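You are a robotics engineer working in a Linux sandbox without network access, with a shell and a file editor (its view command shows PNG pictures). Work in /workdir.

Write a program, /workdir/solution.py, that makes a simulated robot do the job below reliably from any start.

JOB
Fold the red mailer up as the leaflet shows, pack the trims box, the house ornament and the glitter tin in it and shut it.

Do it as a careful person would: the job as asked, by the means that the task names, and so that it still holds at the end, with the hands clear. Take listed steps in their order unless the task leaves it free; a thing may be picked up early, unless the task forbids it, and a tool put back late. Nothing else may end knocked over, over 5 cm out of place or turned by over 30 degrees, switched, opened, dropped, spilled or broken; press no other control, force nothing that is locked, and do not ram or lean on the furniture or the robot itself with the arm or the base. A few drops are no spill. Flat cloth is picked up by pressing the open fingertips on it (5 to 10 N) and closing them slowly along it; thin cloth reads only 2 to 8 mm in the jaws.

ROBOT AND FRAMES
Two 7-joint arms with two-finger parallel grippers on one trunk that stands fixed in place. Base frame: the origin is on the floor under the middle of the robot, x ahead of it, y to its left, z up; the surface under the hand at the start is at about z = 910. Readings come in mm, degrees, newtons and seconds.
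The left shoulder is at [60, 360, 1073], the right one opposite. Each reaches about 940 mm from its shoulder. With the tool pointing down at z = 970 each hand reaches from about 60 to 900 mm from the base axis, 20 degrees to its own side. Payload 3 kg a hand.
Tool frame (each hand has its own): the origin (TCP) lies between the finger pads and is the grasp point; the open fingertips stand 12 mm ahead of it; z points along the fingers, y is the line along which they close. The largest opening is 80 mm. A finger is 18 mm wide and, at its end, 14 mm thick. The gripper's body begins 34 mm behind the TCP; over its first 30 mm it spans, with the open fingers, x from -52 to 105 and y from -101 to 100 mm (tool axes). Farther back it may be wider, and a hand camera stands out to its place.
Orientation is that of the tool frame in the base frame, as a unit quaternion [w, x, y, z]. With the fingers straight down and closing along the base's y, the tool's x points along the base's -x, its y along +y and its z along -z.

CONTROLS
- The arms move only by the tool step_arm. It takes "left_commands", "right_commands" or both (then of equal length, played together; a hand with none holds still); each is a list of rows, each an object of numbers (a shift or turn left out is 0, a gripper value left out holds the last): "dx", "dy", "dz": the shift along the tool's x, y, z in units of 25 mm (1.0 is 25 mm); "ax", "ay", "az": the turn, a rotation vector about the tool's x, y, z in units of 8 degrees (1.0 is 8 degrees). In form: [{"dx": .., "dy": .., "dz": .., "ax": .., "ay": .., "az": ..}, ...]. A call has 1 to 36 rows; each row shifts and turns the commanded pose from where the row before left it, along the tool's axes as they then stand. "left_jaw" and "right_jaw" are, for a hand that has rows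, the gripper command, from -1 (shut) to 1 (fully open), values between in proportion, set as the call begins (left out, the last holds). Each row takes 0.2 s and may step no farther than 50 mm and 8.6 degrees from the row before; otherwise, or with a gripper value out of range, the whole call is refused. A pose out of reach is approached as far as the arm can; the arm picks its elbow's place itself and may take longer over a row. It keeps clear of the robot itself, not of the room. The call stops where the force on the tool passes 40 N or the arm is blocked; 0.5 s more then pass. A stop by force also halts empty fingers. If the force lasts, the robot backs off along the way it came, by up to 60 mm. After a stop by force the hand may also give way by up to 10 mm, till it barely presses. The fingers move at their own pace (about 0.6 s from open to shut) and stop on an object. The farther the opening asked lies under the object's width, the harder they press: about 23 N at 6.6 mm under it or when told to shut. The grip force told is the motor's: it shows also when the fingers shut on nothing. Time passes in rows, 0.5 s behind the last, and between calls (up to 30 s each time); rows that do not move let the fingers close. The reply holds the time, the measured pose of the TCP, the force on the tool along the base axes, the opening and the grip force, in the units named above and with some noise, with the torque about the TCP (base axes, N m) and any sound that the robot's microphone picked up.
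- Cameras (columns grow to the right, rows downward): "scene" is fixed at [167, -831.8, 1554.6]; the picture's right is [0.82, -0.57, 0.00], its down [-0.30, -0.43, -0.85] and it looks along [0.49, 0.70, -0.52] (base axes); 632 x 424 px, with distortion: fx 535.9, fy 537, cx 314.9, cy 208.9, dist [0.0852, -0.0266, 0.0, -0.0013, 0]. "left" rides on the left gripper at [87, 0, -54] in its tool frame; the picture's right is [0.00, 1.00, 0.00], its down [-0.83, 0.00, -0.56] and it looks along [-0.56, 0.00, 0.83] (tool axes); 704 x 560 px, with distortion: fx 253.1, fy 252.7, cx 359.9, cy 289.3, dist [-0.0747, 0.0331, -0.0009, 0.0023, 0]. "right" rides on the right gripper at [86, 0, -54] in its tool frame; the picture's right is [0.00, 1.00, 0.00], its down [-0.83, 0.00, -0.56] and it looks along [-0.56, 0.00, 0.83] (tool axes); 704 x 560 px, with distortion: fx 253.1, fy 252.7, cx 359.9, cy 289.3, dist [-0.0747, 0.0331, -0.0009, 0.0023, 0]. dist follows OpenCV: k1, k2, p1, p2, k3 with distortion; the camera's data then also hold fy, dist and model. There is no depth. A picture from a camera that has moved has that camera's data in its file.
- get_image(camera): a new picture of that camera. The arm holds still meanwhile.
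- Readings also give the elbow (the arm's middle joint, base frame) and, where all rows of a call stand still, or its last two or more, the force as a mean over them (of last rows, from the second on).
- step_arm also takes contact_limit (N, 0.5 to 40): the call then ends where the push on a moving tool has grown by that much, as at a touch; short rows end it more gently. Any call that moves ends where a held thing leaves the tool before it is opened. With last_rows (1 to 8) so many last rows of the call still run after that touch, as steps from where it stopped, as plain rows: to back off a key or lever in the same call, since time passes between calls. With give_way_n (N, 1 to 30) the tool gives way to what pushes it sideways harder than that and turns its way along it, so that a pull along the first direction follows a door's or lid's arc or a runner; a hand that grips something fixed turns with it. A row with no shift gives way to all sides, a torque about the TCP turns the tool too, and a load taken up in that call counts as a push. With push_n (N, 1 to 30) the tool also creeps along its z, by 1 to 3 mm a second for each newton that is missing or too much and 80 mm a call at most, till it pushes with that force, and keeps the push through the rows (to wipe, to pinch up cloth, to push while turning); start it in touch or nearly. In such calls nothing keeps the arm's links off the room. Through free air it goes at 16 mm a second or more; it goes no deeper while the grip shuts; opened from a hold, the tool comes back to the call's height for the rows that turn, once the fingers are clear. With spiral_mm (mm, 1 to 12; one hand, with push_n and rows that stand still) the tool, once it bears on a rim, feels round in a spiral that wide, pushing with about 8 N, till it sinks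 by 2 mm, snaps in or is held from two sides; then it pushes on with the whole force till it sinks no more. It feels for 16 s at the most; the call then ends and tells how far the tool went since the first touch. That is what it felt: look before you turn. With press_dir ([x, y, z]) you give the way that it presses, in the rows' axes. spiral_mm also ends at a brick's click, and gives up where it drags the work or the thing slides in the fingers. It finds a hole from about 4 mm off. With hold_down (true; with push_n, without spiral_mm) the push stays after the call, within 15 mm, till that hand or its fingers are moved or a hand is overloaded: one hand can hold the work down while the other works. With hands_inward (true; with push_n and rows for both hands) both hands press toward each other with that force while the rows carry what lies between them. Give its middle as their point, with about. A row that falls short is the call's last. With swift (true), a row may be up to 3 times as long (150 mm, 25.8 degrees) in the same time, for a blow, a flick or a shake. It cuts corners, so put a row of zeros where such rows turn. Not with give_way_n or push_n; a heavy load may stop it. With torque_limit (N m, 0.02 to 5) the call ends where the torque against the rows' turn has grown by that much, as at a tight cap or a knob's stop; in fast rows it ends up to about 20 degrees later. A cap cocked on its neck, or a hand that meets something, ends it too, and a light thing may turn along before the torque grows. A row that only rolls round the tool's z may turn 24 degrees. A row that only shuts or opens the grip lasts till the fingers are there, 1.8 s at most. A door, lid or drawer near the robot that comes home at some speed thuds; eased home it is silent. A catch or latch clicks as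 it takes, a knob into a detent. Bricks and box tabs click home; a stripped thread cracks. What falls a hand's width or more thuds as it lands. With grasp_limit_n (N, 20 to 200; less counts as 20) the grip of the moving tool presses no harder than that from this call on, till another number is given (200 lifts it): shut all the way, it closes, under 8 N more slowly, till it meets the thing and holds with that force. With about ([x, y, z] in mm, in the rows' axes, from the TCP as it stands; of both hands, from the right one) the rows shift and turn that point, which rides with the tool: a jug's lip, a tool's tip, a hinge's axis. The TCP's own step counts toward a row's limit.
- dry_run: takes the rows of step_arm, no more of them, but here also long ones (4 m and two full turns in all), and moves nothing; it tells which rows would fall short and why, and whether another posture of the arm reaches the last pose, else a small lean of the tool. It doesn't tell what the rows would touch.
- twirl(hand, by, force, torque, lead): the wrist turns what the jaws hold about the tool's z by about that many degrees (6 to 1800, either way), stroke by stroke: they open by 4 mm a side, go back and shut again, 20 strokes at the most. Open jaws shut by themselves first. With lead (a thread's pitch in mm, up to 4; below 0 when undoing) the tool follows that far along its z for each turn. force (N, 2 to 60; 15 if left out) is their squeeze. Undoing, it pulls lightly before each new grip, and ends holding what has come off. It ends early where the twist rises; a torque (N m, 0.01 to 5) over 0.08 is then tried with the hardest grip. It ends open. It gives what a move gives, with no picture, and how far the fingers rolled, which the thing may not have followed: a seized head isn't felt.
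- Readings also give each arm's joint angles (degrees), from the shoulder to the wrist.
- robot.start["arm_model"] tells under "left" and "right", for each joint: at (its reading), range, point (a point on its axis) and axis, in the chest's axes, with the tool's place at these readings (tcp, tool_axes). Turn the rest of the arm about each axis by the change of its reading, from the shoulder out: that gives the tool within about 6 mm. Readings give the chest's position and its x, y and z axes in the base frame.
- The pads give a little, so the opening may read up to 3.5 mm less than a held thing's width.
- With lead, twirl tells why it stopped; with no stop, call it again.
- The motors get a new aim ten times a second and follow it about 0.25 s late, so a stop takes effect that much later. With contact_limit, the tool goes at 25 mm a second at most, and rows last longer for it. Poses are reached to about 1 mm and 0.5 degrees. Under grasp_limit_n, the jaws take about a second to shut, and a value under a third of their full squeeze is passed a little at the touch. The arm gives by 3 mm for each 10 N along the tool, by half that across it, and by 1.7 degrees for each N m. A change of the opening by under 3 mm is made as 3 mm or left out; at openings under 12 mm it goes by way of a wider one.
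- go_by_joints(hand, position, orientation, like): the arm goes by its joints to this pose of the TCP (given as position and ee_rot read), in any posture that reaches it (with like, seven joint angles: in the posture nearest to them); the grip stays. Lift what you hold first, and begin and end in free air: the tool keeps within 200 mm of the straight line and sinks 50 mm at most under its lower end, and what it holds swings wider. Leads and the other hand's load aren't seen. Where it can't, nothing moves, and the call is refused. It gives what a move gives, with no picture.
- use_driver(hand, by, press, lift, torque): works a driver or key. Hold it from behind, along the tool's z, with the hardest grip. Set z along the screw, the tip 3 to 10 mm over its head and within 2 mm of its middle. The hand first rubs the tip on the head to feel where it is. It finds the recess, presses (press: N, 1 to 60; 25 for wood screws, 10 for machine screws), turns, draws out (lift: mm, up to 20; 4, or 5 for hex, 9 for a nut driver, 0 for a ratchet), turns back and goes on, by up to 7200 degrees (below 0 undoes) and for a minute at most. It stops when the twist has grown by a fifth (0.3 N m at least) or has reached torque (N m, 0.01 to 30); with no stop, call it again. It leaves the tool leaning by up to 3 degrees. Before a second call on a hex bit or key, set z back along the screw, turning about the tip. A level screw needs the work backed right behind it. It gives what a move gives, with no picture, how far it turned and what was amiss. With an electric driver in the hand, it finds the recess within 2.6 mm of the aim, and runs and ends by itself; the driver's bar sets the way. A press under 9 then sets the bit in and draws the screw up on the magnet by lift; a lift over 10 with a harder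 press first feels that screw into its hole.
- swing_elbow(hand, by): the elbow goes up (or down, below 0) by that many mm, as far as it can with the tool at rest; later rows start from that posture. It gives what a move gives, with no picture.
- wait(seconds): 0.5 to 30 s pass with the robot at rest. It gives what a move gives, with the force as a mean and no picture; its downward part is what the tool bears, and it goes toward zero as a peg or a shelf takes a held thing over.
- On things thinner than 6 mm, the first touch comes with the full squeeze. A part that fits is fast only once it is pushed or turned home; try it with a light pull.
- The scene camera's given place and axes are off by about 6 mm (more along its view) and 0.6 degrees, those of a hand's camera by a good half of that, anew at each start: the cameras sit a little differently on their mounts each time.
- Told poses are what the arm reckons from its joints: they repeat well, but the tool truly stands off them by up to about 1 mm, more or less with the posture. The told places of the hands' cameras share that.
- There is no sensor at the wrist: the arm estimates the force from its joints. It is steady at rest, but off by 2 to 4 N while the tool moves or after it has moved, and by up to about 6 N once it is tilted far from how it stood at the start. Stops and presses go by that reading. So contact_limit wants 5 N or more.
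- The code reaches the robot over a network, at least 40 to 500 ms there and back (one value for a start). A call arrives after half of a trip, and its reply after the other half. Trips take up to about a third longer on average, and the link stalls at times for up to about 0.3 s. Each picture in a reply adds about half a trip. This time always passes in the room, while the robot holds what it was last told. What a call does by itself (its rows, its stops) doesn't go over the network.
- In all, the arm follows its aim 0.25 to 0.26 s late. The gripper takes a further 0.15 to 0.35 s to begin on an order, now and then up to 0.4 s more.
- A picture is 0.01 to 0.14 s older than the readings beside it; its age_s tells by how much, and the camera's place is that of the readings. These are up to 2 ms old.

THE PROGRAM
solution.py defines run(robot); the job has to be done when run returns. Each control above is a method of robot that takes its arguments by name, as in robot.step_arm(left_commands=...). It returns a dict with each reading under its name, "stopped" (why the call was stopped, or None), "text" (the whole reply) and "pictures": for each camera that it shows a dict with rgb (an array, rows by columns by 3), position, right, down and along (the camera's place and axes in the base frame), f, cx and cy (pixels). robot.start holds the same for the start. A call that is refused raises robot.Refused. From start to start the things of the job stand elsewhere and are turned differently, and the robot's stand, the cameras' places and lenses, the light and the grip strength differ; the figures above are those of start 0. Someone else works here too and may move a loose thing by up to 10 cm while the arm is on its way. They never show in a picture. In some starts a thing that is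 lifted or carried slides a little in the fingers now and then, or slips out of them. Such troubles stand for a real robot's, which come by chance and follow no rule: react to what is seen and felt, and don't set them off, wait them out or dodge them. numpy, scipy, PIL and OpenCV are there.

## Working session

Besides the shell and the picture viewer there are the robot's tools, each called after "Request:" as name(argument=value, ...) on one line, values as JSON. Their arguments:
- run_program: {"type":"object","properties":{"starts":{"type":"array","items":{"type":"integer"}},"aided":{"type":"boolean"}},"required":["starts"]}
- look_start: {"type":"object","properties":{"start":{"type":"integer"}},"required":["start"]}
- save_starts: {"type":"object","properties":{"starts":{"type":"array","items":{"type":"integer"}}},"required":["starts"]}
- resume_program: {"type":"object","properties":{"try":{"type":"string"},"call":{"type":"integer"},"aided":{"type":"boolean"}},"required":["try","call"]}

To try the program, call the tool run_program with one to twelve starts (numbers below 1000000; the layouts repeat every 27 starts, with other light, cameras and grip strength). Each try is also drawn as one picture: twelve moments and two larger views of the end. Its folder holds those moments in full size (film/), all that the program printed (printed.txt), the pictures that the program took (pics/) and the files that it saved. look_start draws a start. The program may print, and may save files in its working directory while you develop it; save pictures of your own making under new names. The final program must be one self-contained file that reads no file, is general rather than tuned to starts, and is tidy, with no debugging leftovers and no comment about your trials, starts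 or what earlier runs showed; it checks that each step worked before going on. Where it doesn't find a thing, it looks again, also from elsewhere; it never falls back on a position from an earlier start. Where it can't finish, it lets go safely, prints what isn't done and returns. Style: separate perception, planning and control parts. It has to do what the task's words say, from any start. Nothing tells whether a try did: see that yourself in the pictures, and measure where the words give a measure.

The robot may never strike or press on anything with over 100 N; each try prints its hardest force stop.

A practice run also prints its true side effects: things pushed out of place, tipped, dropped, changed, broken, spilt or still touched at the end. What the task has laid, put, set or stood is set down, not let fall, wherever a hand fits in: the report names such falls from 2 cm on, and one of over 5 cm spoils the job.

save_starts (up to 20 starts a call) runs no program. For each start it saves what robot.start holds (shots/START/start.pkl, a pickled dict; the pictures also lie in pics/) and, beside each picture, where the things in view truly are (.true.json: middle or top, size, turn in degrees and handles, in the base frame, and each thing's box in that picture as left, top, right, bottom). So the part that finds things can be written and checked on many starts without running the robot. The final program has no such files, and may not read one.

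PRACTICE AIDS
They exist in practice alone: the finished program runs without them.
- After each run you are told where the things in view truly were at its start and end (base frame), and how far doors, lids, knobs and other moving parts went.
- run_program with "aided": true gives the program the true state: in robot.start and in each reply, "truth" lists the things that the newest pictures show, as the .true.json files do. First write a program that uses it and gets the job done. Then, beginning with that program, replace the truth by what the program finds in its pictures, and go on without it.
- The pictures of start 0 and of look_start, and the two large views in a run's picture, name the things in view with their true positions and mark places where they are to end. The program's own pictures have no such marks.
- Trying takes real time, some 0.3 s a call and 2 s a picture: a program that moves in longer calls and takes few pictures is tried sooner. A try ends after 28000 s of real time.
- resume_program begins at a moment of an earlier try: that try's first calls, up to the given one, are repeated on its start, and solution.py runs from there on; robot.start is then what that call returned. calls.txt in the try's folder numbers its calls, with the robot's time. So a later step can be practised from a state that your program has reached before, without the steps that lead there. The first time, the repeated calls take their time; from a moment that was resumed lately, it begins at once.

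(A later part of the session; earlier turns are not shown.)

Request:
run_program(starts=[31,32,33,35,36,38,39,41,44,45,46,47], aided=true)

```text
start 31: the program ran to its end; ended at 1056 s after 627 calls; force stops 0; side effects: none; picture: runs/109_start31/film.png
truly, at the start (base frame, mm): red mailer middle [636.0, 121.0, 911.0], turned -96.0 degrees; trims box middle [799.0, -124.0, 919.0], turned -98.0 degrees; red mailer inside top [640.0, 120.0, 913.0], turned -96.0 degrees; house ornament middle [598.0, -211.0, 919.0], turned -33.0 degrees; glitter tin middle [725.0, -208.0, 919.0], turned -158.0 degrees; red door gable middle [552.0, -400.0, 975.0], turned -135.0 degrees; blue window gable middle [581.0, -430.0, 975.0], turned -135.0 degrees; window wall middle [522.0, -370.0, 949.0], turned -135.0 degrees; window wall middle [492.0, -340.0, 949.0], turned -135.0 degrees; snowy tree middle [615.0, -307.0, 957.0], turned -90.0 degrees; snowy tree middle [668.0, -360.0, 957.0], turned -90.0 degrees; wall holder middle [537.0, -385.0, 919.0], turned -135.0 degrees; red mailer front wall middle [548.0, 130.0, 911.0], turned to 0.0 degrees (shut 90.0, open 0.0); red mailer left front ear middle [562.0, 248.0, 911.0], turned to -0.0 degrees (shut 90.0, open 0.0); red mailer right front ear middle [537.0, 12.0, 911.0], turned to -0.0 degrees (shut 90.0, open 0.0); red mailer left outer wall middle [650.0, 252.0, 911.0], turned to -0.0 degrees (shut 90.0, open 0.0)
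truly, at the end (base frame, mm): red mailer right wall top middle [569.0, 2.0, 980.0], turned to 88.6 degrees (shut 90.0, open 0.0); red mailer left wall top middle [570.0, 192.0, 980.0], turned to 88.7 degrees (shut 90.0, open 0.0); red mailer right front ear middle [538.0, 2.0, 944.0], turned to 89.5 degrees (shut 90.0, open 0.0); red mailer left front ear middle [540.0, 192.0, 944.0], turned to 89.5 degrees (shut 90.0, open 0.0); red mailer right lid wing middle [570.0, 11.0, 953.0], turned to 92.9 degrees (shut 90.0, open 0.0); red mailer left lid wing middle [571.0, 183.0, 953.0], turned to 91.7 degrees (shut 90.0, open 0.0); red mailer right outer wall middle [568.0, -1.0, 946.0], turned to 89.6 degrees (shut 90.0, open 0.0); red mailer left outer wall middle [570.0, 196.0, 946.0], turned to 89.6 degrees (shut 90.0, open 0.0); red mailer right inner wall middle [569.0, 6.0, 946.0], turned to 90.8 degrees (shut 90.0, open 0.0); red mailer left inner wall middle [570.0, 188.0, 946.0], turned to 90.7 degrees (shut 90.0, open 0.0); red mailer lid middle [570.0, 97.0, 978.0], turned to 90.6 degrees (shut 90.0, open 0.0); red mailer front wall middle [515.0, 98.0, 945.0], turned to 89.2 degrees (shut 90.0, open 0.0); red mailer tuck flap middle [518.0, 98.0, 946.0], turned to 89.1 degrees (shut 90.0, open 0.0); red mailer back wall middle [623.0, 97.0, 946.0], turned to 91.1 degrees (shut 90.0, open 0.0); dishwasher tablet middle [670.0, 410.0, 917.0], turned -66.0 degrees; window wall middle [492.0, -340.0, 949.0], turned -135.0 degrees
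truly, parts that move: red mailer front wall turns from 90 (shut) to 0 (open) degrees: 0 at the start, 0 to 148.3 on the way, 89.2 at the end; red mailer left front ear turns from 90 (shut) to 0 (open) degrees: -0 at the start, -31.4 to 122.7 on the way, 89.5 at the end; red mailer right front ear turns from 90 (shut) to 0 (open) degrees: -0 at the start, -31.4 to 125.7 on the way, 89.5 at the end; red mailer left outer wall turns from 90 (shut) to 0 (open) degrees: -0 at the start, -0 to 90.4 on the way, 89.6 at the end; red mailer right wall top turns from 90 (shut) to 0 (open) degrees: 0 at the start, -0.7 to 99 on the way, 88.6 at the end; red mailer right outer wall turns from 90 (shut) to 0 (open) degrees: -0 at the start, -0.6 to 90.4 on the way, 89.6 at the end; red mailer left wall top turns from 90 (shut) to 0 (open) degrees: 0 at the start, 0 to 99.3 on the way, 88.7 at the end; red mailer right inner wall turns from 90 (shut) to 0 (open) degrees: 0 at the start, 0 to 108.4 on the way, 90.8 at the end

start 32: the program ran to its end; ended at 956 s after 666 calls; force stops 0; side effects: none; picture: runs/109_start32/film.png
truly, at the start (base frame, mm): red mailer middle [684.0, 62.0, 911.0], turned 21.0 degrees; trims box middle [745.0, -137.0, 919.0], turned 99.0 degrees; red mailer inside top [683.0, 66.0, 913.0], turned 21.0 degrees; house ornament middle [531.0, -139.0, 919.0], turned -147.0 degrees; glitter tin middle [637.0, -220.0, 919.0], turned 6.0 degrees; window wall middle [442.0, -340.0, 949.0], turned -135.0 degrees; red door gable middle [502.0, -400.0, 975.0], turned -135.0 degrees; window wall middle [472.0, -370.0, 949.0], turned -135.0 degrees; snowy tree middle [565.0, -307.0, 957.0], turned -90.0 degrees; blue window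 gable middle [531.0, -430.0, 975.0], turned -135.0 degrees; wall holder middle [487.0, -385.0, 919.0], turned -135.0 degrees; red mailer left lid wing middle [517.0, 185.0, 911.0], turned to 0.0 degrees (shut 90.0, open 0.0); snowy tree middle [618.0, -360.0, 957.0], turned -90.0 degrees; red mailer left back ear middle [542.0, 101.0, 911.0], turned to 0.0 degrees (shut 90.0, open 0.0); red mailer lid middle [622.0, 225.0, 911.0], turned to -0.0 degrees (shut 90.0, open 0.0); red mailer back wall middle [653.0, 145.0, 911.0], turned to -0.0 degrees (shut 90.0, open 0.0)
truly, at the end (base frame, mm): red mailer left wall top middle [561.0, 196.0, 979.0], turned to 91.5 degrees (shut 90.0, open 0.0); red mailer right wall top middle [564.0, 5.0, 980.0], turned to 88.1 degrees (shut 90.0, open 0.0); red mailer left front ear middle [531.0, 195.0, 944.0], turned to 89.5 degrees (shut 90.0, open 0.0); red mailer left lid wing middle [563.0, 187.0, 953.0], turned to 90.6 degrees (shut 90.0, open 0.0); red mailer right lid wing middle [565.0, 14.0, 953.0], turned to 90.1 degrees (shut 90.0, open 0.0); red mailer left outer wall middle [561.0, 199.0, 946.0], turned to 89.6 degrees (shut 90.0, open 0.0); red mailer right outer wall middle [564.0, 2.0, 946.0], turned to 89.6 degrees (shut 90.0, open 0.0); red mailer right inner wall middle [564.0, 9.0, 946.0], turned to 91.2 degrees (shut 90.0, open 0.0); red mailer left inner wall middle [561.0, 192.0, 946.0], turned to 87.9 degrees (shut 90.0, open 0.0); red mailer lid middle [563.0, 101.0, 978.0], turned to 90.9 degrees (shut 90.0, open 0.0); red mailer front wall middle [508.0, 100.0, 945.0], turned to 89.2 degrees (shut 90.0, open 0.0); red mailer tuck flap middle [511.0, 100.0, 945.0], turned to 88.7 degrees (shut 90.0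, open 0.0); dishwasher tablet middle [620.0, 410.0, 917.0], turned -66.0 degrees; window wall middle [442.0, -340.0, 949.0], turned -135.0 degrees; snowy tree middle [565.0, -307.0, 957.0], turned -90.0 degrees; dishwasher tablet middle [635.0, 470.0, 917.0], turned -78.0 degrees
truly, parts that move: red mailer left lid wing turns from 90 (shut) to 0 (open) degrees: 0 at the start, -0.5 to 172 on the way, 90.6 at the end; red mailer left back ear turns from 90 (shut) to 0 (open) degrees: 0 at the start, -21.7 to 134.5 on the way, 89.5 at the end; red mailer lid turns from 90 (shut) to 0 (open) degrees: -0 at the start, -6.7 to 90.9 on the way, 90.9 at the end; red mailer back wall turns from 90 (shut) to 0 (open) degrees: -0 at the start, -0.1 to 146.5 on the way, 91.1 at the end; red mailer left front ear turns from 90 (shut) to 0 (open) degrees: -0 at the start, -27.9 to 127.8 on the way, 89.5 at the end; red mailer tuck flap turns from 90 (shut) to 0 (open) degrees: -0 at the start, -0 to 112.7 on the way, 88.7 at the end; red mailer left outer wall turns from 90 (shut) to 0 (open) degrees: -0 at the start, -0.2 to 90.4 on the way, 89.6 at the end; red mailer front wall turns from 90 (shut) to 0 (open) degrees: 0 at the start, 0 to 147.3 on the way, 89.2 at the end

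start 33: the program ran to its end; ended at 1079 s after 700 calls; force stops 0; side effects: none; picture: runs/109_start33/film.png
truly, at the start (base frame, mm): red mailer middle [607.0, 73.0, 911.0], turned 34.0 degrees; trims box middle [734.0, -160.0, 919.0], turned -176.0 degrees; red mailer inside top [605.0, 76.0, 913.0], turned 34.0 degrees; house ornament middle [606.0, -186.0, 919.0], turned 161.0 degrees; glitter tin middle [870.0, -53.0, 919.0], turned 12.0 degrees; red mailer right lid wing middle [603.0, 280.0, 911.0], turned to 0.0 degrees (shut 90.0, open 0.0); red mailer right back ear middle [658.0, 211.0, 911.0], turned to 0.0 degrees (shut 90.0, open 0.0); red mailer lid middle [510.0, 218.0, 911.0], turned to -0.0 degrees (shut 90.0, open 0.0); red mailer back wall middle [558.0, 146.0, 911.0], turned to -0.0 degrees (shut 90.0, open 0.0); red mailer tuck flap middle [464.0, 287.0, 911.0], turned to -0.0 degrees (shut 90.0, open 0.0); blue window gable middle [531.0, -430.0, 975.0], turned -135.0 degrees; red door gable middle [502.0, -400.0, 975.0], turned -135.0 degrees; snowy tree middle [618.0, -360.0, 957.0], turned -90.0 degrees; snowy tree middle [565.0, -307.0, 957.0], turned -90.0 degrees; dishwasher tablet middle [620.0, 410.0, 917.0], turned -66.0 degrees; red mailer right outer wall middle [717.0, 147.0, 911.0], turned to -0.0 degrees (shut 90.0, open 0.0)
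truly, at the end (base frame, mm): red mailer right wall top middle [563.0, 7.0, 980.0], turned to 85.3 degrees (shut 90.0, open 0.0); red mailer left wall top middle [558.0, 197.0, 980.0], turned to 89.1 degrees (shut 90.0, open 0.0); red mailer left front ear middle [528.0, 196.0, 944.0], turned to 89.5 degrees (shut 90.0, open 0.0); red mailer right lid wing middle [564.0, 15.0, 952.0], turned to 90.0 degrees (shut 90.0, open 0.0); red mailer left lid wing middle [560.0, 188.0, 952.0], turned to 92.3 degrees (shut 90.0, open 0.0); red mailer left outer wall middle [558.0, 201.0, 946.0], turned to 89.6 degrees (shut 90.0, open 0.0); red mailer right outer wall middle [563.0, 4.0, 946.0], turned to 89.6 degrees (shut 90.0, open 0.0); red mailer right inner wall middle [563.0, 11.0, 947.0], turned to 94.1 degrees (shut 90.0, open 0.0); red mailer left inner wall middle [558.0, 193.0, 946.0], turned to 90.3 degrees (shut 90.0, open 0.0); red mailer lid middle [561.0, 102.0, 977.0], turned to 91.1 degrees (shut 90.0, open 0.0); red mailer front wall middle [506.0, 101.0, 945.0], turned to 89.3 degrees (shut 90.0, open 0.0); dishwasher tablet middle [620.0, 410.0, 917.0], turned -66.0 degrees; window wall middle [442.0, -340.0, 949.0], turned -135.0 degrees; snowy tree middle [565.0, -307.0, 957.0], turned -90.0 degrees; dishwasher tablet middle [635.0, 470.0, 917.0], turned -78.0 degrees; dishwasher program dial middle [453.0, 365.0, 797.0], turned to 0.0 degrees (shut 0.0, open 240.0)
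truly, parts that move: red mailer right lid wing turns from 90 (shut) to 0 (open) degrees: 0 at the start, -0.3 to 168.3 on the way, 90 at the end; red mailer right back ear turns from 90 (shut) to 0 (open) degrees: 0 at the start, -20.7 to 133.3 on the way, 89.5 at the end; red mailer lid turns from 90 (shut) to 0 (open) degrees: -0 at the start, -6.9 to 91.1 on the way, 91.1 at the end; red mailer back wall turns from 90 (shut) to 0 (open) degrees: -0 at the start, -0.1 to 146.1 on the way, 91.1 at the end; red mailer tuck flap turns from 90 (shut) to 0 (open) degrees: -0 at the start, -0 to 107.1 on the way, 88.5 at the end; red mailer right outer wall turns from 90 (shut) to 0 (open) degrees: -0 at the start, -1.3 to 90.4 on the way, 89.6 at the end; red mailer left front ear turns from 90 (shut) to 0 (open) degrees: -0 at the start, -27.5 to 122.8 on the way, 89.5 at the end; red mailer left outer wall turns from 90 (shut) to 0 (open) degrees: -0 at the start, -0.3 to 90.4 on the way, 89.6 at the end

start 35: the program ran to its end; ended at 1221 s after 723 calls; force stops 0; side effects: none; picture: runs/109_start35/film.png
truly, at the start (base frame, mm): red mailer middle [592.0, 110.0, 911.0], turned -81.0 degrees; trims box middle [813.0, -120.0, 919.0], turned -32.0 degrees; red mailer inside top [596.0, 110.0, 913.0], turned -81.0 degrees; house ornament middle [565.0, -229.0, 919.0], turned 170.0 degrees; glitter tin middle [659.0, -187.0, 919.0], turned 65.0 degrees; window wall middle [492.0, -340.0, 949.0], turned -135.0 degrees; window wall middle [522.0, -370.0, 949.0], turned -135.0 degrees; red door gable middle [552.0, -400.0, 975.0], turned -135.0 degrees; red mailer left outer wall middle [570.0, 241.0, 911.0], turned to -0.0 degrees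 (shut 90.0, open 0.0); red mailer left wall top middle [564.0, 277.0, 911.0], turned to 0.0 degrees (shut 90.0, open 0.0); red mailer left back ear middle [658.0, 241.0, 911.0], turned to 0.0 degrees (shut 90.0, open 0.0); red mailer left front ear middle [487.0, 213.0, 911.0], turned to -0.0 degrees (shut 90.0, open 0.0); red mailer left inner wall middle [558.0, 314.0, 911.0], turned to 0.0 degrees (shut 90.0, open 0.0); blue window gable middle [581.0, -429.0, 975.0], turned -135.0 degrees; snowy tree middle [615.0, -307.0, 957.0], turned -90.0 degrees; wall holder middle [537.0, -385.0, 919.0], turned -135.0 degrees
truly, at the end (base frame, mm): red mailer left wall top middle [571.0, 196.0, 979.0], turned to 91.5 degrees (shut 90.0, open 0.0); red mailer right wall top middle [573.0, 5.0, 980.0], turned to 88.4 degrees (shut 90.0, open 0.0); red mailer left front ear middle [540.0, 195.0, 944.0], turned to 89.5 degrees (shut 90.0, open 0.0); red mailer right front ear middle [543.0, 5.0, 944.0], turned to 89.5 degrees (shut 90.0, open 0.0); red mailer left lid wing middle [572.0, 186.0, 952.0], turned to 92.4 degrees (shut 90.0, open 0.0); red mailer left outer wall middle [570.0, 199.0, 946.0], turned to 89.6 degrees (shut 90.0, open 0.0); red mailer right lid wing middle [575.0, 14.0, 952.0], turned to 91.5 degrees (shut 90.0, open 0.0); red mailer right outer wall middle [573.0, 2.0, 946.0], turned to 89.6 degrees (shut 90.0, open 0.0); red mailer left inner wall middle [571.0, 192.0, 946.0], turned to 87.9 degrees (shut 90.0, open 0.0); red mailer right inner wall middle [573.0, 9.0, 946.0], turned to 91.0 degrees (shut 90.0, open 0.0); red mailer lid middle [572.0, 101.0, 977.0], turned to 91.5 degrees (shut 90.0, open 0.0); red mailer front wall middle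 [517.0, 100.0, 945.0], turned to 89.3 degrees (shut 90.0, open 0.0); window wall middle [492.0, -340.0, 949.0], turned -135.0 degrees; dishwasher tablet middle [670.0, 410.0, 917.0], turned -66.0 degrees; snowy tree middle [615.0, -307.0, 957.0], turned -90.0 degrees; dishwasher program dial middle [503.0, 365.0, 797.0], turned to 0.0 degrees (shut 0.0, open 240.0)
truly, parts that move: red mailer left outer wall turns from 90 (shut) to 0 (open) degrees: -0 at the start, -0.3 to 90.4 on the way, 89.6 at the end; red mailer left wall top turns from 90 (shut) to 0 (open) degrees: 0 at the start, 0 to 99.3 on the way, 91.5 at the end; red mailer left back ear turns from 90 (shut) to 0 (open) degrees: 0 at the start, -25.6 to 133.5 on the way, 89.5 at the end; red mailer left front ear turns from 90 (shut) to 0 (open) degrees: -0 at the start, -28.3 to 124.2 on the way, 89.5 at the end; red mailer left inner wall turns from 90 (shut) to 0 (open) degrees: 0 at the start, -0.1 to 109.7 on the way, 87.9 at the end; red mailer right outer wall turns from 90 (shut) to 0 (open) degrees: -0 at the start, -1.3 to 90.4 on the way, 89.6 at the end; red mailer right wall top turns from 90 (shut) to 0 (open) degrees: 0 at the start, -0.6 to 98.9 on the way, 88.4 at the end; red mailer right inner wall turns from 90 (shut) to 0 (open) degrees: 0 at the start, 0 to 110.6 on the way, 91 at the end
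Trying to shut the lid: the lid stands at 85 degrees.

start 36: the program ran to its end; ended at 974 s after 660 calls; force stops 0; side effects: none; picture: runs/109_start36/film.png
truly, at the start (base frame, mm): red mailer middle [557.0, 134.0, 911.0], turned -87.0 degrees; trims box middle [806.0, -61.0, 919.0], turned -106.0 degrees; red mailer inside top [561.0, 134.0, 913.0], turned -87.0 degrees; house ornament middle [693.0, -179.0, 919.0], turned 176.0 degrees; glitter tin middle [803.0, -163.0, 919.0], turned -135.0 degrees; red door gable middle [502.0, -350.0, 975.0], turned -135.0 degrees; window wall middle [472.0, -320.0, 949.0], turned -135.0 degrees; window wall middle [442.0, -290.0, 949.0], turned -135.0 degrees; blue window gable middle [531.0, -380.0, 975.0], turned -135.0 degrees; snowy tree middle [565.0, -257.0, 957.0], turned -90.0 degrees; snowy tree middle [618.0, -310.0, 957.0], turned -90.0 degrees; wall holder middle [487.0, -335.0, 919.0], turned -135.0 degrees; red mailer right inner wall middle [569.0, -72.0, 911.0], turned to 0.0 degrees (shut 90.0, open 0.0); red mailer front wall middle [469.0, 129.0, 911.0], turned to -0.0 degrees (shut 90.0, open 0.0); red mailer left front ear middle [463.0, 248.0, 911.0], turned to -0.0 degrees (shut 90.0, open 0.0); red mailer right wall top middle [567.0, -35.0, 911.0], turned to 0.0 degrees (shut 90.0, open 0.0)
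truly, at the end (base frame, mm): red mailer right wall top middle [566.0, 4.0, 980.0], turned to 88.4 degrees (shut 90.0, open 0.0); red mailer left wall top middle [564.0, 195.0, 980.0], turned to 89.6 degrees (shut 90.0, open 0.0); red mailer right front ear middle [535.0, 4.0, 944.0], turned to 89.5 degrees (shut 90.0, open 0.0); red mailer left front ear middle [534.0, 194.0, 944.0], turned to 89.5 degrees (shut 90.0, open 0.0); red mailer right lid wing middle [567.0, 12.0, 953.0], turned to 90.0 degrees (shut 90.0, open 0.0); red mailer right outer wall middle [566.0, 1.0, 946.0], turned to 89.6 degrees (shut 90.0, open 0.0); red mailer left lid wing middle [566.0, 186.0, 953.0], turned to 90.9 degrees (shut 90.0, open 0.0); red mailer right inner wall middle [566.0, 8.0, 946.0], turned to 91.0 degrees (shut 90.0, open 0.0); red mailer left outer wall middle [564.0, 198.0, 946.0], turned to 89.6 degrees (shut 90.0, open 0.0); red mailer left inner wall middle [564.0, 191.0, 946.0], turned to 89.8 degrees (shut 90.0, open 0.0); red mailer lid middle [565.0, 99.0, 978.0], turned to 90.7 degrees (shut 90.0, open 0.0); red mailer front wall middle [511.0, 99.0, 945.0], turned to 89.2 degrees (shut 90.0, open 0.0); red mailer tuck flap middle [514.0, 99.0, 946.0], turned to 88.9 degrees (shut 90.0, open 0.0); red mailer back wall middle [618.0, 100.0, 946.0], turned to 91.1 degrees (shut 90.0, open 0.0); window wall middle [442.0, -290.0, 949.0], turned -135.0 degrees; snowy tree middle [565.0, -257.0, 957.0], turned -90.0 degrees
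truly, parts that move: red mailer right inner wall turns from 90 (shut) to 0 (open) degrees: 0 at the start, 0 to 110.7 on the way, 91 at the end; red mailer front wall turns from 90 (shut) to 0 (open) degrees: -0 at the start, -0 to 149.3 on the way, 89.2 at the end; red mailer left front ear turns from 90 (shut) to 0 (open) degrees: -0 at the start, -35.3 to 124 on the way, 89.5 at the end; red mailer right wall top turns from 90 (shut) to 0 (open) degrees: 0 at the start, -0.6 to 98.8 on the way, 88.4 at the end; red mailer right outer wall turns from 90 (shut) to 0 (open) degrees: -0 at the start, -1.3 to 90.4 on the way, 89.6 at the end; red mailer left back ear turns from 90 (shut) to 0 (open) degrees: 0 at the start, -23.8 to 133.2 on the way, 89.5 at the end; red mailer left wall top turns from 90 (shut) to 0 (open) degrees: 0 at the start, 0 to 99.1 on the way, 89.6 at the end; red mailer left outer wall turns from 90 (shut) to 0 (open) degrees: -0 at the start, -0.1 to 90.3 on the way, 89.6 at the end

start 38: the program ran to its end; ended at 1286 s after 800 calls; force stops 4, the hardest at 61 N; side effects: none; picture: runs/109_start38/film.png
truly, at the start (base frame, mm): red mailer middle [644.0, 201.0, 911.0], turned -108.0 degrees; trims box middle [756.0, -109.0, 919.0], turned 145.0 degrees; red mailer inside top [648.0, 200.0, 913.0], turned -108.0 degrees; house ornament middle [542.0, -161.0, 919.0], turned -127.0 degrees; glitter tin middle [477.0, 35.0, 919.0], turned -19.0 degrees; snowy tree middle [565.0, -257.0, 957.0], turned -90.0 degrees; red mailer front wall middle [560.0, 228.0, 911.0], turned to 0.0 degrees (shut 90.0, open 0.0); red door gable middle [502.0, -350.0, 975.0], turned -135.0 degrees; window wall middle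 [442.0, -290.0, 949.0], turned -135.0 degrees; window wall middle [472.0, -320.0, 949.0], turned -135.0 degrees; blue window gable middle [531.0, -380.0, 975.0], turned -135.0 degrees; red mailer left front ear middle [598.0, 341.0, 911.0], turned to -0.0 degrees (shut 90.0, open 0.0); snowy tree middle [618.0, -310.0, 957.0], turned -90.0 degrees; red mailer right front ear middle [525.0, 114.0, 911.0], turned to -0.0 degrees (shut 90.0, open 0.0); wall holder middle [487.0, -335.0, 919.0], turned -135.0 degrees; red mailer left outer wall middle [684.0, 327.0, 911.0], turned to -0.0 degrees (shut 90.0, open 0.0)
truly, at the end (base frame, mm): red mailer middle [693.0, 117.0, 911.0], turned -56.0 degrees; trims box middle [666.0, 167.0, 922.0], turned 122.0 degrees; red mailer inside top [696.0, 120.0, 913.0], turned -56.0 degrees; house ornament middle [735.0, 72.0, 922.0], turned -54.0 degrees; glitter tin middle [692.0, 114.0, 922.0], turned 93.0 degrees; red mailer right wall top middle [747.0, 39.0, 979.0], turned to 93.7 degrees (shut 90.0, open 0.0); snowy tree middle [565.0, -257.0, 957.0], turned -90.0 degrees; red mailer right lid wing middle [767.0, 56.0, 1030.0], turned to 77.7 degrees (shut 90.0, open 0.0); snowy tree middle [618.0, -310.0, 957.0], turned -90.0 degrees; red mailer right outer wall middle [749.0, 36.0, 946.0], turned to 89.6 degrees (shut 90.0, open 0.0); red mailer right inner wall middle [745.0, 42.0, 946.0], turned to 85.6 degrees (shut 90.0, open 0.0); red mailer left lid wing middle [666.0, 203.0, 1030.0], turned to 91.5 degrees (shut 90.0, open 0.0); red mailer tuck flap middle [707.0, 127.0, 1090.0], turned to 73.9 degrees (shut 90.0, open 0.0); red mailer left wall top middle [639.0, 196.0, 980.0], turned to 89.9 degrees (shut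 90.0, open 0.0); red mailer front wall middle [649.0, 87.0, 945.0], turned to 90.9 degrees (shut 90.0, open 0.0); red door gable middle [502.0, -350.0, 975.0], turned -135.0 degrees
truly, parts that move: red mailer front wall turns from 90 (shut) to 0 (open) degrees: 0 at the start, 0 to 151.4 on the way, 90.9 at the end; red mailer left front ear turns from 90 (shut) to 0 (open) degrees: -0 at the start, -43.7 to 122.6 on the way, 89.5 at the end; red mailer right front ear turns from 90 (shut) to 0 (open) degrees: -0 at the start, -43.7 to 124.4 on the way, 89.5 at the end; red mailer left outer wall turns from 90 (shut) to 0 (open) degrees: -0 at the start, -0 to 90.3 on the way, 89.6 at the end; red mailer right wall top turns from 90 (shut) to 0 (open) degrees: 0 at the start, -0.4 to 99.1 on the way, 93.7 at the end; red mailer right outer wall turns from 90 (shut) to 0 (open) degrees: -0 at the start, -1.8 to 90.4 on the way, 89.6 at the end; red mailer right inner wall turns from 90 (shut) to 0 (open) degrees: 0 at the start, 0 to 109.6 on the way, 85.6 at the end; red mailer right back ear turns from 90 (shut) to 0 (open) degrees: 0 at the start, -28.2 to 134.8 on the way, 89.5 at the end
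Trying to pack the glitter tin: the thing left the fingers.
Trying to shut the lid: stopped in row 35 (right hand): the force on the tool passed its limit at 44 N (the readings are from after the stop).
Trying to shut the lid: the right hand missed the card.
Trying to shut the lid: stopped in row 5 (right hand): the force on the tool passed its limit at 61 N (the readings are from after the stop).
Trying to shut the lid: stopped in row 5 (right hand): the force on the tool passed its limit at 56 N (the readings are from after the stop).
Trying to shut the lid: stopped in row 5 (right hand): the force on the tool passed its limit at 60 N (the readings are from after the stop).

start 39: the program ran to its end; ended at 1021 s after 669 calls; force stops 0; side effects: none; picture: runs/109_start39/film.png
truly, at the start (base frame, mm): red mailer middle [625.0, 159.0, 911.0], turned -101.0 degrees; trims box middle [663.0, -142.0, 919.0], turned 14.0 degrees; red mailer inside top [629.0, 158.0, 913.0], turned -101.0 degrees; house ornament middle [536.0, -158.0, 919.0], turned -80.0 degrees; glitter tin middle [818.0, -93.0, 919.0], turned 151.0 degrees; red mailer left front ear middle [564.0, 292.0, 911.0], turned to -0.0 degrees (shut 90.0, open 0.0); red mailer front wall middle [539.0, 176.0, 911.0], turned to 0.0 degrees (shut 90.0, open 0.0); red mailer left outer wall middle [651.0, 289.0, 911.0], turned to -0.0 degrees (shut 90.0, open 0.0); red door gable middle [502.0, -350.0, 975.0], turned -135.0 degrees; snowy tree middle [565.0, -257.0, 957.0], turned -90.0 degrees; window wall middle [442.0, -290.0, 949.0], turned -135.0 degrees; window wall middle [472.0, -320.0, 949.0], turned -135.0 degrees; red mailer left wall top middle [659.0, 325.0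, 911.0], turned to 0.0 degrees (shut 90.0, open 0.0); blue window gable middle [531.0, -380.0, 975.0], turned -135.0 degrees; red mailer left inner wall middle [666.0, 361.0, 911.0], turned to 0.0 degrees (shut 90.0, open 0.0); snowy tree middle [618.0, -310.0, 957.0], turned -90.0 degrees
truly, at the end (base frame, mm): red mailer right wall top middle [562.0, 6.0, 980.0], turned to 88.3 degrees (shut 90.0, open 0.0); red mailer left wall top middle [560.0, 196.0, 979.0], turned to 91.5 degrees (shut 90.0, open 0.0); red mailer left front ear middle [530.0, 196.0, 944.0], turned to 89.5 degrees (shut 90.0, open 0.0); red mailer right front ear middle [532.0, 6.0, 944.0], turned to 89.5 degrees (shut 90.0, open 0.0); red mailer right lid wing middle [563.0, 14.0, 952.0], turned to 91.1 degrees (shut 90.0, open 0.0); red mailer left lid wing middle [562.0, 187.0, 952.0], turned to 91.9 degrees (shut 90.0, open 0.0); red mailer left outer wall middle [560.0, 199.0, 946.0], turned to 89.6 degrees (shut 90.0, open 0.0); red mailer right outer wall middle [562.0, 2.0, 946.0], turned to 89.6 degrees (shut 90.0, open 0.0); red mailer right inner wall middle [562.0, 10.0, 946.0], turned to 91.1 degrees (shut 90.0, open 0.0); red mailer left inner wall middle [561.0, 192.0, 946.0], turned to 87.9 degrees (shut 90.0, open 0.0); red mailer lid middle [562.0, 101.0, 977.0], turned to 91.2 degrees (shut 90.0, open 0.0); red mailer front wall middle [507.0, 100.0, 945.0], turned to 89.3 degrees (shut 90.0, open 0.0); window wall middle [442.0, -290.0, 949.0], turned -135.0 degrees; snowy tree middle [565.0, -257.0, 957.0], turned -90.0 degrees; window wall middle [472.0, -320.0, 949.0], turned -135.0 degrees; red door gable middle [502.0, -350.0, 975.0], turned -135.0 degrees
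truly, parts that move: red mailer left front ear turns from 90 (shut) to 0 (open) degrees: -0 at the start, -25.1 to 126.6 on the way, 89.5 at the end; red mailer front wall turns from 90 (shut) to 0 (open) degrees: 0 at the start, 0 to 146 on the way, 89.3 at the end; red mailer left outer wall turns from 90 (shut) to 0 (open) degrees: -0 at the start, -0 to 90.3 on the way, 89.6 at the end; red mailer left wall top turns from 90 (shut) to 0 (open) degrees: 0 at the start, 0 to 99.4 on the way, 91.5 at the end; red mailer left inner wall turns from 90 (shut) to 0 (open) degrees: 0 at the start, 0 to 109.4 on the way, 87.9 at the end; red mailer right wall top turns from 90 (shut) to 0 (open) degrees: 0 at the start, -0.5 to 97.5 on the way, 88.3 at the end; red mailer right outer wall turns from 90 (shut) to 0 (open) degrees: -0 at the start, -1 to 90.4 on the way, 89.6 at the end; red mailer right inner wall turns from 90 (shut) to 0 (open) degrees: 0 at the start, 0 to 110.4 on the way, 91.1 at the end

start 41: the program ran to its end; ended at 1133 s after 681 calls; force stops 0; side effects: none; picture: runs/109_start41/film.png
truly, at the start (base frame, mm): red mailer middle [617.0, 52.0, 911.0], turned -106.0 degrees; trims box middle [737.0, -217.0, 919.0], turned -51.0 degrees; red mailer inside top [621.0, 51.0, 913.0], turned -106.0 degrees; house ornament middle [526.0, -265.0, 919.0], turned 9.0 degrees; glitter tin middle [631.0, -259.0, 919.0], turned 67.0 degrees; red mailer left front ear middle [567.0, 191.0, 911.0], turned to -0.0 degrees (shut 90.0, open 0.0); window wall middle [442.0, -390.0, 949.0], turned -135.0 degrees; red mailer left outer wall middle [654.0, 180.0, 911.0], turned to -0.0 degrees (shut 90.0, open 0.0); red mailer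 front wall middle [533.0, 77.0, 911.0], turned to 0.0 degrees (shut 90.0, open 0.0); red door gable middle [502.0, -450.0, 975.0], turned -135.0 degrees; window wall middle [472.0, -420.0, 949.0], turned -135.0 degrees; red mailer left wall top middle [664.0, 216.0, 911.0], turned to 0.0 degrees (shut 90.0, open 0.0); red mailer left inner wall middle [674.0, 251.0, 911.0], turned to 0.0 degrees (shut 90.0, open 0.0); snowy tree middle [565.0, -357.0, 957.0], turned -90.0 degrees; blue window gable middle [531.0, -479.0, 975.0], turned -135.0 degrees; red mailer left back ear middle [733.0, 143.0, 911.0], turned to 0.0 degrees (shut 90.0, open 0.0)
truly, at the end (base frame, mm): red mailer right wall top middle [569.0, -16.0, 980.0], turned to 88.9 degrees (shut 90.0, open 0.0); red mailer left wall top middle [568.0, 175.0, 980.0], turned to 89.6 degrees (shut 90.0, open 0.0); red mailer right front ear middle [538.0, -16.0, 944.0], turned to 89.5 degrees (shut 90.0, open 0.0); red mailer left front ear middle [537.0, 174.0, 944.0], turned to 89.5 degrees (shut 90.0, open 0.0); red mailer right lid wing middle [570.0, -7.0, 953.0], turned to 92.1 degrees (shut 90.0, open 0.0); red mailer left lid wing middle [569.0, 166.0, 953.0], turned to 92.2 degrees (shut 90.0, open 0.0); red mailer right outer wall middle [569.0, -19.0, 946.0], turned to 89.6 degrees (shut 90.0, open 0.0); red mailer left outer wall middle [568.0, 178.0, 946.0], turned to 89.6 degrees (shut 90.0, open 0.0); red mailer right inner wall middle [569.0, -12.0, 946.0], turned to 90.5 degrees (shut 90.0, open 0.0); red mailer left inner wall middle [568.0, 171.0, 946.0], turned to 89.8 degrees (shut 90.0, open 0.0); red mailer lid middle [568.0, 79.0, 978.0], turned to 90.4 degrees (shut 90.0, open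 0.0); red mailer tuck flap middle [517.0, 79.0, 946.0], turned to 89.2 degrees (shut 90.0, open 0.0); red mailer front wall middle [514.0, 79.0, 945.0], turned to 89.2 degrees (shut 90.0, open 0.0); dishwasher tablet middle [620.0, 360.0, 917.0], turned -66.0 degrees; dishwasher tablet middle [635.0, 420.0, 917.0], turned -78.0 degrees; dishwasher program dial middle [453.0, 315.0, 797.0], turned to 0.0 degrees (shut 0.0, open 240.0)
truly, parts that move: red mailer left front ear turns from 90 (shut) to 0 (open) degrees: -0 at the start, -27.9 to 125.7 on the way, 89.5 at the end; red mailer left outer wall turns from 90 (shut) to 0 (open) degrees: -0 at the start, -0 to 90.4 on the way, 89.6 at the end; red mailer front wall turns from 90 (shut) to 0 (open) degrees: 0 at the start, 0 to 147.4 on the way, 89.2 at the end; red mailer left wall top turns from 90 (shut) to 0 (open) degrees: 0 at the start, 0 to 99.2 on the way, 89.6 at the end; red mailer left inner wall turns from 90 (shut) to 0 (open) degrees: 0 at the start, 0 to 112.1 on the way, 89.8 at the end; red mailer left back ear turns from 90 (shut) to 0 (open) degrees: 0 at the start, -27 to 136.1 on the way, 89.5 at the end; red mailer right back ear turns from 90 (shut) to 0 (open) degrees: 0 at the start, -27 to 135 on the way, 89.5 at the end; red mailer right wall top turns from 90 (shut) to 0 (open) degrees: 0 at the start, -0.5 to 99 on the way, 88.9 at the end
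Trying to pack the glitter tin: the thing left the fingers.

start 44: the program ran to its end; ended at 1117 s after 685 calls; force stops 1, the hardest at 40 N; side effects: none; picture: runs/109_start44/film.png
truly, at the start (base frame, mm): red mailer middle [667.0, 75.0, 911.0], turned -53.0 degrees; trims box middle [633.0, -287.0, 919.0], turned 147.0 degrees; red mailer inside top [670.0, 78.0, 913.0], turned -53.0 degrees; house ornament middle [512.0, -226.0, 919.0], turned 91.0 degrees; glitter tin middle [638.0, -144.0, 919.0], turned -151.0 degrees; red mailer left wall top middle [564.0, 210.0, 911.0], turned to 0.0 degrees (shut 90.0, open 0.0); red mailer left outer wall middle [586.0, 181.0, 911.0], turned to -0.0 degrees (shut 90.0, open 0.0); snowy tree middle [515.0, -357.0, 957.0], turned -90.0 degrees; red mailer left inner wall middle [541.0, 240.0, 911.0], turned to 0.0 degrees (shut 90.0, open 0.0); red door gable middle [452.0, -450.0, 975.0], turned -135.0 degrees; red mailer left front ear middle [526.0, 117.0, 911.0], turned to -0.0 degrees (shut 90.0, open 0.0); snowy tree middle [568.0, -410.0, 957.0], turned -90.0 degrees; red mailer left back ear middle [664.0, 222.0, 911.0], turned to 0.0 degrees (shut 90.0, open 0.0); blue window gable middle [481.0, -479.0, 975.0], turned -135.0 degrees; window wall middle [422.0, -420.0, 949.0], turned -135.0 degrees; window wall middle [392.0, -390.0, 949.0], turned -135.0 degrees
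truly, at the end (base frame, mm): red mailer left wall top middle [517.0, 193.0, 980.0], turned to 89.9 degrees (shut 90.0, open 0.0); red mailer right wall top middle [516.0, 3.0, 980.0], turned to 88.9 degrees (shut 90.0, open 0.0); red mailer right front ear middle [485.0, 3.0, 944.0], turned to 89.5 degrees (shut 90.0, open 0.0); red mailer left lid wing middle [518.0, 184.0, 953.0], turned to 92.1 degrees (shut 90.0, open 0.0); red mailer right lid wing middle [517.0, 12.0, 953.0], turned to 92.0 degrees (shut 90.0, open 0.0); red mailer left outer wall middle [517.0, 197.0, 946.0], turned to 89.6 degrees (shut 90.0, open 0.0); red mailer right outer wall middle [516.0, -1.0, 946.0], turned to 89.6 degrees (shut 90.0, open 0.0); red mailer left inner wall middle [517.0, 189.0, 946.0], turned to 89.5 degrees (shut 90.0, open 0.0); red mailer right inner wall middle [516.0, 7.0, 946.0], turned to 90.5 degrees (shut 90.0, open 0.0); red mailer lid middle [517.0, 98.0, 978.0], turned to 90.6 degrees (shut 90.0, open 0.0); red mailer front wall middle [462.0, 98.0, 945.0], turned to 89.2 degrees (shut 90.0, open 0.0); red mailer tuck flap middle [465.0, 98.0, 946.0], turned to 89.1 degrees (shut 90.0, open 0.0); dishwasher tablet middle [571.0, 363.0, 917.0], turned -66.0 degrees; red mailer back wall middle [570.0, 98.0, 946.0], turned to 91.1 degrees (shut 90.0, open 0.0); dishwasher tablet middle [585.0, 420.0, 917.0], turned -78.0 degrees; dishwasher program dial middle [403.0, 315.0, 797.0], turned to 0.0 degrees (shut 0.0, open 240.0)
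truly, parts that move: red mailer left wall top turns from 90 (shut) to 0 (open) degrees: 0 at the start, 0 to 99.3 on the way, 89.9 at the end; red mailer left outer wall turns from 90 (shut) to 0 (open) degrees: -0 at the start, -0.2 to 90.4 on the way, 89.6 at the end; red mailer left inner wall turns from 90 (shut) to 0 (open) degrees: 0 at the start, 0 to 107.1 on the way, 89.5 at the end; red mailer left front ear turns from 90 (shut) to 0 (open) degrees: -0 at the start, -27.9 to 124.9 on the way, 89.5 at the end; red mailer left back ear turns from 90 (shut) to 0 (open) degrees: 0 at the start, -26.1 to 135 on the way, 89.5 at the end; red mailer right front ear turns from 90 (shut) to 0 (open) degrees: -0 at the start, -27.9 to 125.7 on the way, 89.5 at the end; red mailer front wall turns from 90 (shut) to 0 (open) degrees: 0 at the start, 0 to 147.3 on the way, 89.2 at the end; red mailer left lid wing turns from 90 (shut) to 0 (open) degrees: 0 at the start, -0.6 to 172 on the way, 92.1 at the end
Trying to roll the right wall in: stopped in row 2 (right hand): the force on the tool passed its limit at 40 N (the readings are from after the stop).

start 45: the program ran to its end; ended at 956 s after 622 calls; force stops 0; side effects: none; picture: runs/109_start45/film.png
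truly, at the start (base frame, mm): red mailer middle [577.0, 135.0, 911.0], turned -74.0 degrees; trims box middle [751.0, -64.0, 919.0], turned -100.0 degrees; red mailer inside top [581.0, 136.0, 913.0], turned -74.0 degrees; house ornament middle [500.0, -110.0, 919.0], turned 30.0 degrees; glitter tin middle [661.0, -161.0, 919.0], turned -16.0 degrees; window wall middle [442.0, -290.0, 949.0], turned -135.0 degrees; window wall middle [472.0, -320.0, 949.0], turned -135.0 degrees; red door gable middle [502.0, -350.0, 975.0], turned -135.0 degrees; snowy tree middle [565.0, -257.0, 957.0], turned -90.0 degrees; blue window gable middle [531.0, -380.0, 975.0], turned -135.0 degrees; wall holder middle [487.0, -335.0, 919.0], turned -135.0 degrees; snowy tree middle [618.0, -310.0, 957.0], turned -90.0 degrees; red mailer left outer wall middle [541.0, 262.0, 911.0], turned to -0.0 degrees (shut 90.0, open 0.0); red mailer left back ear middle [628.0, 273.0, 911.0], turned to 0.0 degrees (shut 90.0, open 0.0); red mailer left wall top middle [530.0, 298.0, 911.0], turned to 0.0 degrees (shut 90.0, open 0.0); red mailer right inner wall middle [633.0, -64.0, 911.0], turned to 0.0 degrees (shut 90.0, open 0.0)
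truly, at the end (base frame, mm): red mailer right wall top middle [568.0, 4.0, 980.0], turned to 88.4 degrees (shut 90.0, open 0.0); red mailer left wall top middle [567.0, 195.0, 980.0], turned to 88.9 degrees (shut 90.0, open 0.0); red mailer left front ear middle [536.0, 194.0, 944.0], turned to 89.5 degrees (shut 90.0, open 0.0); red mailer right lid wing middle [569.0, 13.0, 953.0], turned to 90.9 degrees (shut 90.0, open 0.0); red mailer left lid wing middle [568.0, 186.0, 953.0], turned to 91.5 degrees (shut 90.0, open 0.0); red mailer right outer wall middle [568.0, 1.0, 946.0], turned to 89.6 degrees (shut 90.0, open 0.0); red mailer left outer wall middle [567.0, 198.0, 946.0], turned to 89.6 degrees (shut 90.0, open 0.0); red mailer right inner wall middle [568.0, 8.0, 946.0], turned to 91.0 degrees (shut 90.0, open 0.0); red mailer left inner wall middle [567.0, 191.0, 946.0], turned to 90.5 degrees (shut 90.0, open 0.0); red mailer lid middle [568.0, 100.0, 978.0], turned to 90.9 degrees (shut 90.0, open 0.0); red mailer front wall middle [513.0, 99.0, 945.0], turned to 89.2 degrees (shut 90.0, open 0.0); red mailer tuck flap middle [516.0, 99.0, 945.0], turned to 88.7 degrees (shut 90.0, open 0.0); window wall middle [442.0, -290.0, 949.0], turned -135.0 degrees; red mailer back wall middle [621.0, 100.0, 946.0], turned to 91.1 degrees (shut 90.0, open 0.0); snowy tree middle [565.0, -257.0, 957.0], turned -90.0 degrees; window wall middle [472.0, -320.0, 949.0], turned -135.0 degrees
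truly, parts that move: red mailer left outer wall turns from 90 (shut) to 0 (open) degrees: -0 at the start, -0.1 to 90.3 on the way, 89.6 at the end; red mailer left back ear turns from 90 (shut) to 0 (open) degrees: 0 at the start, -27.1 to 135.6 on the way, 89.5 at the end; red mailer left wall top turns from 90 (shut) to 0 (open) degrees: 0 at the start, 0 to 99.3 on the way, 88.9 at the end; red mailer right inner wall turns from 90 (shut) to 0 (open) degrees: 0 at the start, 0 to 113.1 on the way, 91 at the end; red mailer right outer wall turns from 90 (shut) to 0 (open) degrees: -0 at the start, -2.2 to 90.4 on the way, 89.6 at the end; red mailer right wall top turns from 90 (shut) to 0 (open) degrees: 0 at the start, -0.3 to 98.3 on the way, 88.4 at the end; red mailer right front ear turns from 90 (shut) to 0 (open) degrees: -0 at the start, -27.9 to 124.7 on the way, 89.5 at the end; red mailer right back ear turns from 90 (shut) to 0 (open) degrees: 0 at the start, -27.1 to 132.8 on the way, 89.5 at the end

start 46: the program ran to its end; ended at 1055 s after 644 calls; force stops 0; side effects: none; picture: runs/109_start46/film.png
truly, at the start (base frame, mm): red mailer middle [689.0, 215.0, 911.0], turned -141.0 degrees; trims box middle [748.0, -203.0, 919.0], turned -134.0 degrees; red mailer inside top [691.0, 212.0, 913.0], turned -141.0 degrees; house ornament middle [573.0, -214.0, 919.0], turned -128.0 degrees; glitter tin middle [601.0, -102.0, 919.0], turned -153.0 degrees; snowy tree middle [565.0, -307.0, 957.0], turned -90.0 degrees; snowy tree middle [618.0, -360.0, 957.0], turned -90.0 degrees; red door gable middle [502.0, -400.0, 975.0], turned -135.0 degrees; window wall middle [472.0, -370.0, 949.0], turned -135.0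 degrees; window wall middle [442.0, -340.0, 949.0], turned -135.0 degrees; blue window gable middle [531.0, -430.0, 975.0], turned -135.0 degrees; wall holder middle [487.0, -385.0, 919.0], turned -135.0 degrees; red mailer right front ear middle [542.0, 208.0, 911.0], turned to -0.0 degrees (shut 90.0, open 0.0); red mailer right outer wall middle [586.0, 132.0, 911.0], turned to -0.0 degrees (shut 90.0, open 0.0); red mailer right wall top middle [557.0, 109.0, 911.0], turned to 0.0 degrees (shut 90.0, open 0.0); red mailer front wall middle [634.0, 284.0, 911.0], turned to 0.0 degrees (shut 90.0, open 0.0)
truly, at the end (base frame, mm): red mailer right wall top middle [562.0, 5.0, 980.0], turned to 89.0 degrees (shut 90.0, open 0.0); red mailer left wall top middle [557.0, 196.0, 980.0], turned to 89.6 degrees (shut 90.0, open 0.0); red mailer left front ear middle [526.0, 195.0, 944.0], turned to 89.5 degrees (shut 90.0, open 0.0); red mailer right lid wing middle [562.0, 14.0, 953.0], turned to 91.2 degrees (shut 90.0, open 0.0); red mailer left lid wing middle [558.0, 187.0, 953.0], turned to 92.0 degrees (shut 90.0, open 0.0); red mailer right outer wall middle [562.0, 2.0, 946.0], turned to 89.6 degrees (shut 90.0, open 0.0); red mailer left outer wall middle [557.0, 199.0, 946.0], turned to 89.6 degrees (shut 90.0, open 0.0); red mailer right inner wall middle [562.0, 9.0, 946.0], turned to 90.4 degrees (shut 90.0, open 0.0); red mailer left inner wall middle [557.0, 192.0, 946.0], turned to 89.8 degrees (shut 90.0, open 0.0); red mailer lid middle [559.0, 100.0, 979.0], turned to 89.9 degrees (shut 90.0, open 0.0); red mailer tuck flap middle [508.0, 99.0, 947.0], turned to 89.7 degrees (shut 90.0, open 0.0); red mailer front wall middle [505.0, 99.0, 945.0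], turned to 89.2 degrees (shut 90.0, open 0.0); dishwasher tablet middle [620.0, 410.0, 917.0], turned -66.0 degrees; window wall middle [442.0, -340.0, 949.0], turned -135.0 degrees; snowy tree middle [565.0, -307.0, 957.0], turned -90.0 degrees; dishwasher program dial middle [453.0, 365.0, 797.0], turned to 0.0 degrees (shut 0.0, open 240.0)
truly, parts that move: red mailer right front ear turns from 90 (shut) to 0 (open) degrees: -0 at the start, -27.9 to 127.2 on the way, 89.5 at the end; red mailer right outer wall turns from 90 (shut) to 0 (open) degrees: -0 at the start, -1.7 to 90.4 on the way, 89.6 at the end; red mailer right wall top turns from 90 (shut) to 0 (open) degrees: 0 at the start, -0.6 to 98.8 on the way, 89 at the end; red mailer front wall turns from 90 (shut) to 0 (open) degrees: 0 at the start, 0 to 147.3 on the way, 89.2 at the end; red mailer right back ear turns from 90 (shut) to 0 (open) degrees: 0 at the start, -25.9 to 134.1 on the way, 89.5 at the end; red mailer right lid wing turns from 90 (shut) to 0 (open) degrees: 0 at the start, -0.4 to 170.3 on the way, 91.2 at the end; red mailer left front ear turns from 90 (shut) to 0 (open) degrees: -0 at the start, -27.9 to 124.5 on the way, 89.5 at the end; red mailer right inner wall turns from 90 (shut) to 0 (open) degrees: 0 at the start, 0 to 109.6 on the way, 90.4 at the end

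start 47: the program ran to its end; ended at 1044 s after 640 calls; force stops 0; side effects: none; picture: runs/109_start47/film.png
truly, at the start (base frame, mm): red mailer middle [583.0, 140.0, 911.0], turned -72.0 degrees; trims box middle [739.0, -168.0, 919.0], turned -164.0 degrees; red mailer inside top [587.0, 142.0, 913.0], turned -72.0 degrees; house ornament middle [503.0, -93.0, 919.0], turned 23.0 degrees; glitter tin middle [610.0, -235.0, 919.0], turned 158.0 degrees; snowy tree middle [565.0, -307.0, 957.0], turned -90.0 degrees; red door gable middle [502.0, -400.0, 975.0], turned -135.0 degrees; window wall middle [442.0, -340.0, 949.0], turned -135.0 degrees; window wall middle [472.0, -370.0, 949.0], turned -135.0 degrees; snowy tree middle [618.0, -360.0, 957.0], turned -90.0 degrees; blue window gable middle [531.0, -429.0, 975.0], turned -135.0 degrees; wall holder middle [487.0, -385.0, 919.0], turned -135.0 degrees; red mailer left outer wall middle [541.0, 266.0, 911.0], turned to -0.0 degrees (shut 90.0, open 0.0); red mailer left wall top middle [530.0, 302.0, 911.0], turned to 0.0 degrees (shut 90.0, open 0.0); red mailer left back ear middle [628.0, 280.0, 911.0], turned to 0.0 degrees (shut 90.0, open 0.0); red mailer left front ear middle [463.0, 226.0, 911.0], turned to -0.0 degrees (shut 90.0, open 0.0)
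truly, at the end (base frame, mm): red mailer left wall top middle [558.0, 194.0, 980.0], turned to 89.5 degrees (shut 90.0, open 0.0); red mailer right wall top middle [558.0, 4.0, 980.0], turned to 88.1 degrees (shut 90.0, open 0.0); red mailer left front ear middle [527.0, 194.0, 944.0], turned to 89.5 degrees (shut 90.0, open 0.0); red mailer right front ear middle [527.0, 4.0, 944.0], turned to 89.5 degrees (shut 90.0, open 0.0); red mailer left lid wing middle [559.0, 185.0, 953.0], turned to 91.9 degrees (shut 90.0, open 0.0); red mailer right lid wing middle [559.0, 12.0, 953.0], turned to 91.4 degrees (shut 90.0, open 0.0); red mailer left outer wall middle [558.0, 197.0, 946.0], turned to 89.6 degrees (shut 90.0, open 0.0); red mailer right outer wall middle [558.0, 0.0, 946.0], turned to 89.6 degrees (shut 90.0, open 0.0); red mailer right inner wall middle [558.0, 7.0, 946.0], turned to 91.3 degrees (shut 90.0, open 0.0); red mailer left inner wall middle [558.0, 190.0, 946.0], turned to 89.9 degrees (shut 90.0, open 0.0); red mailer lid middle [558.0, 99.0, 978.0], turned to 90.7 degrees (shut 90.0, open 0.0); red mailer front wall middle [503.0, 99.0, 945.0], turned to 89.3 degrees (shut 90.0, open 0.0); red mailer tuck flap middle [506.0, 99.0, 946.0], turned to 89.0 degrees (shut 90.0, open 0.0); red mailer back wall middle [611.0, 99.0, 946.0], turned to 91.1 degrees (shut 90.0, open 0.0); dishwasher tablet middle [620.0, 410.0, 917.0], turned -66.0 degrees; window wall middle [442.0, -340.0, 949.0], turned -135.0 degrees
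truly, parts that move: red mailer left outer wall turns from 90 (shut) to 0 (open) degrees: -0 at the start, -0 to 90.4 on the way, 89.6 at the end; red mailer left wall top turns from 90 (shut) to 0 (open) degrees: 0 at the start, 0 to 99.5 on the way, 89.5 at the end; red mailer left back ear turns from 90 (shut) to 0 (open) degrees: 0 at the start, -26.7 to 135 on the way, 89.5 at the end; red mailer left front ear turns from 90 (shut) to 0 (open) degrees: -0 at the start, -25.1 to 126.1 on the way, 89.5 at the end; red mailer right outer wall turns from 90 (shut) to 0 (open) degrees: -0 at the start, -1.5 to 90.4 on the way, 89.6 at the end; red mailer right wall top turns from 90 (shut) to 0 (open) degrees: 0 at the start, -0.7 to 98.3 on the way, 88.1 at the end; red mailer right inner wall turns from 90 (shut) to 0 (open) degrees: 0 at the start, 0 to 112.8 on the way, 91.3 at the end; red mailer right front ear turns from 90 (shut) to 0 (open) degrees: -0 at the start, -25.1 to 124 on the way, 89.5 at the end
```

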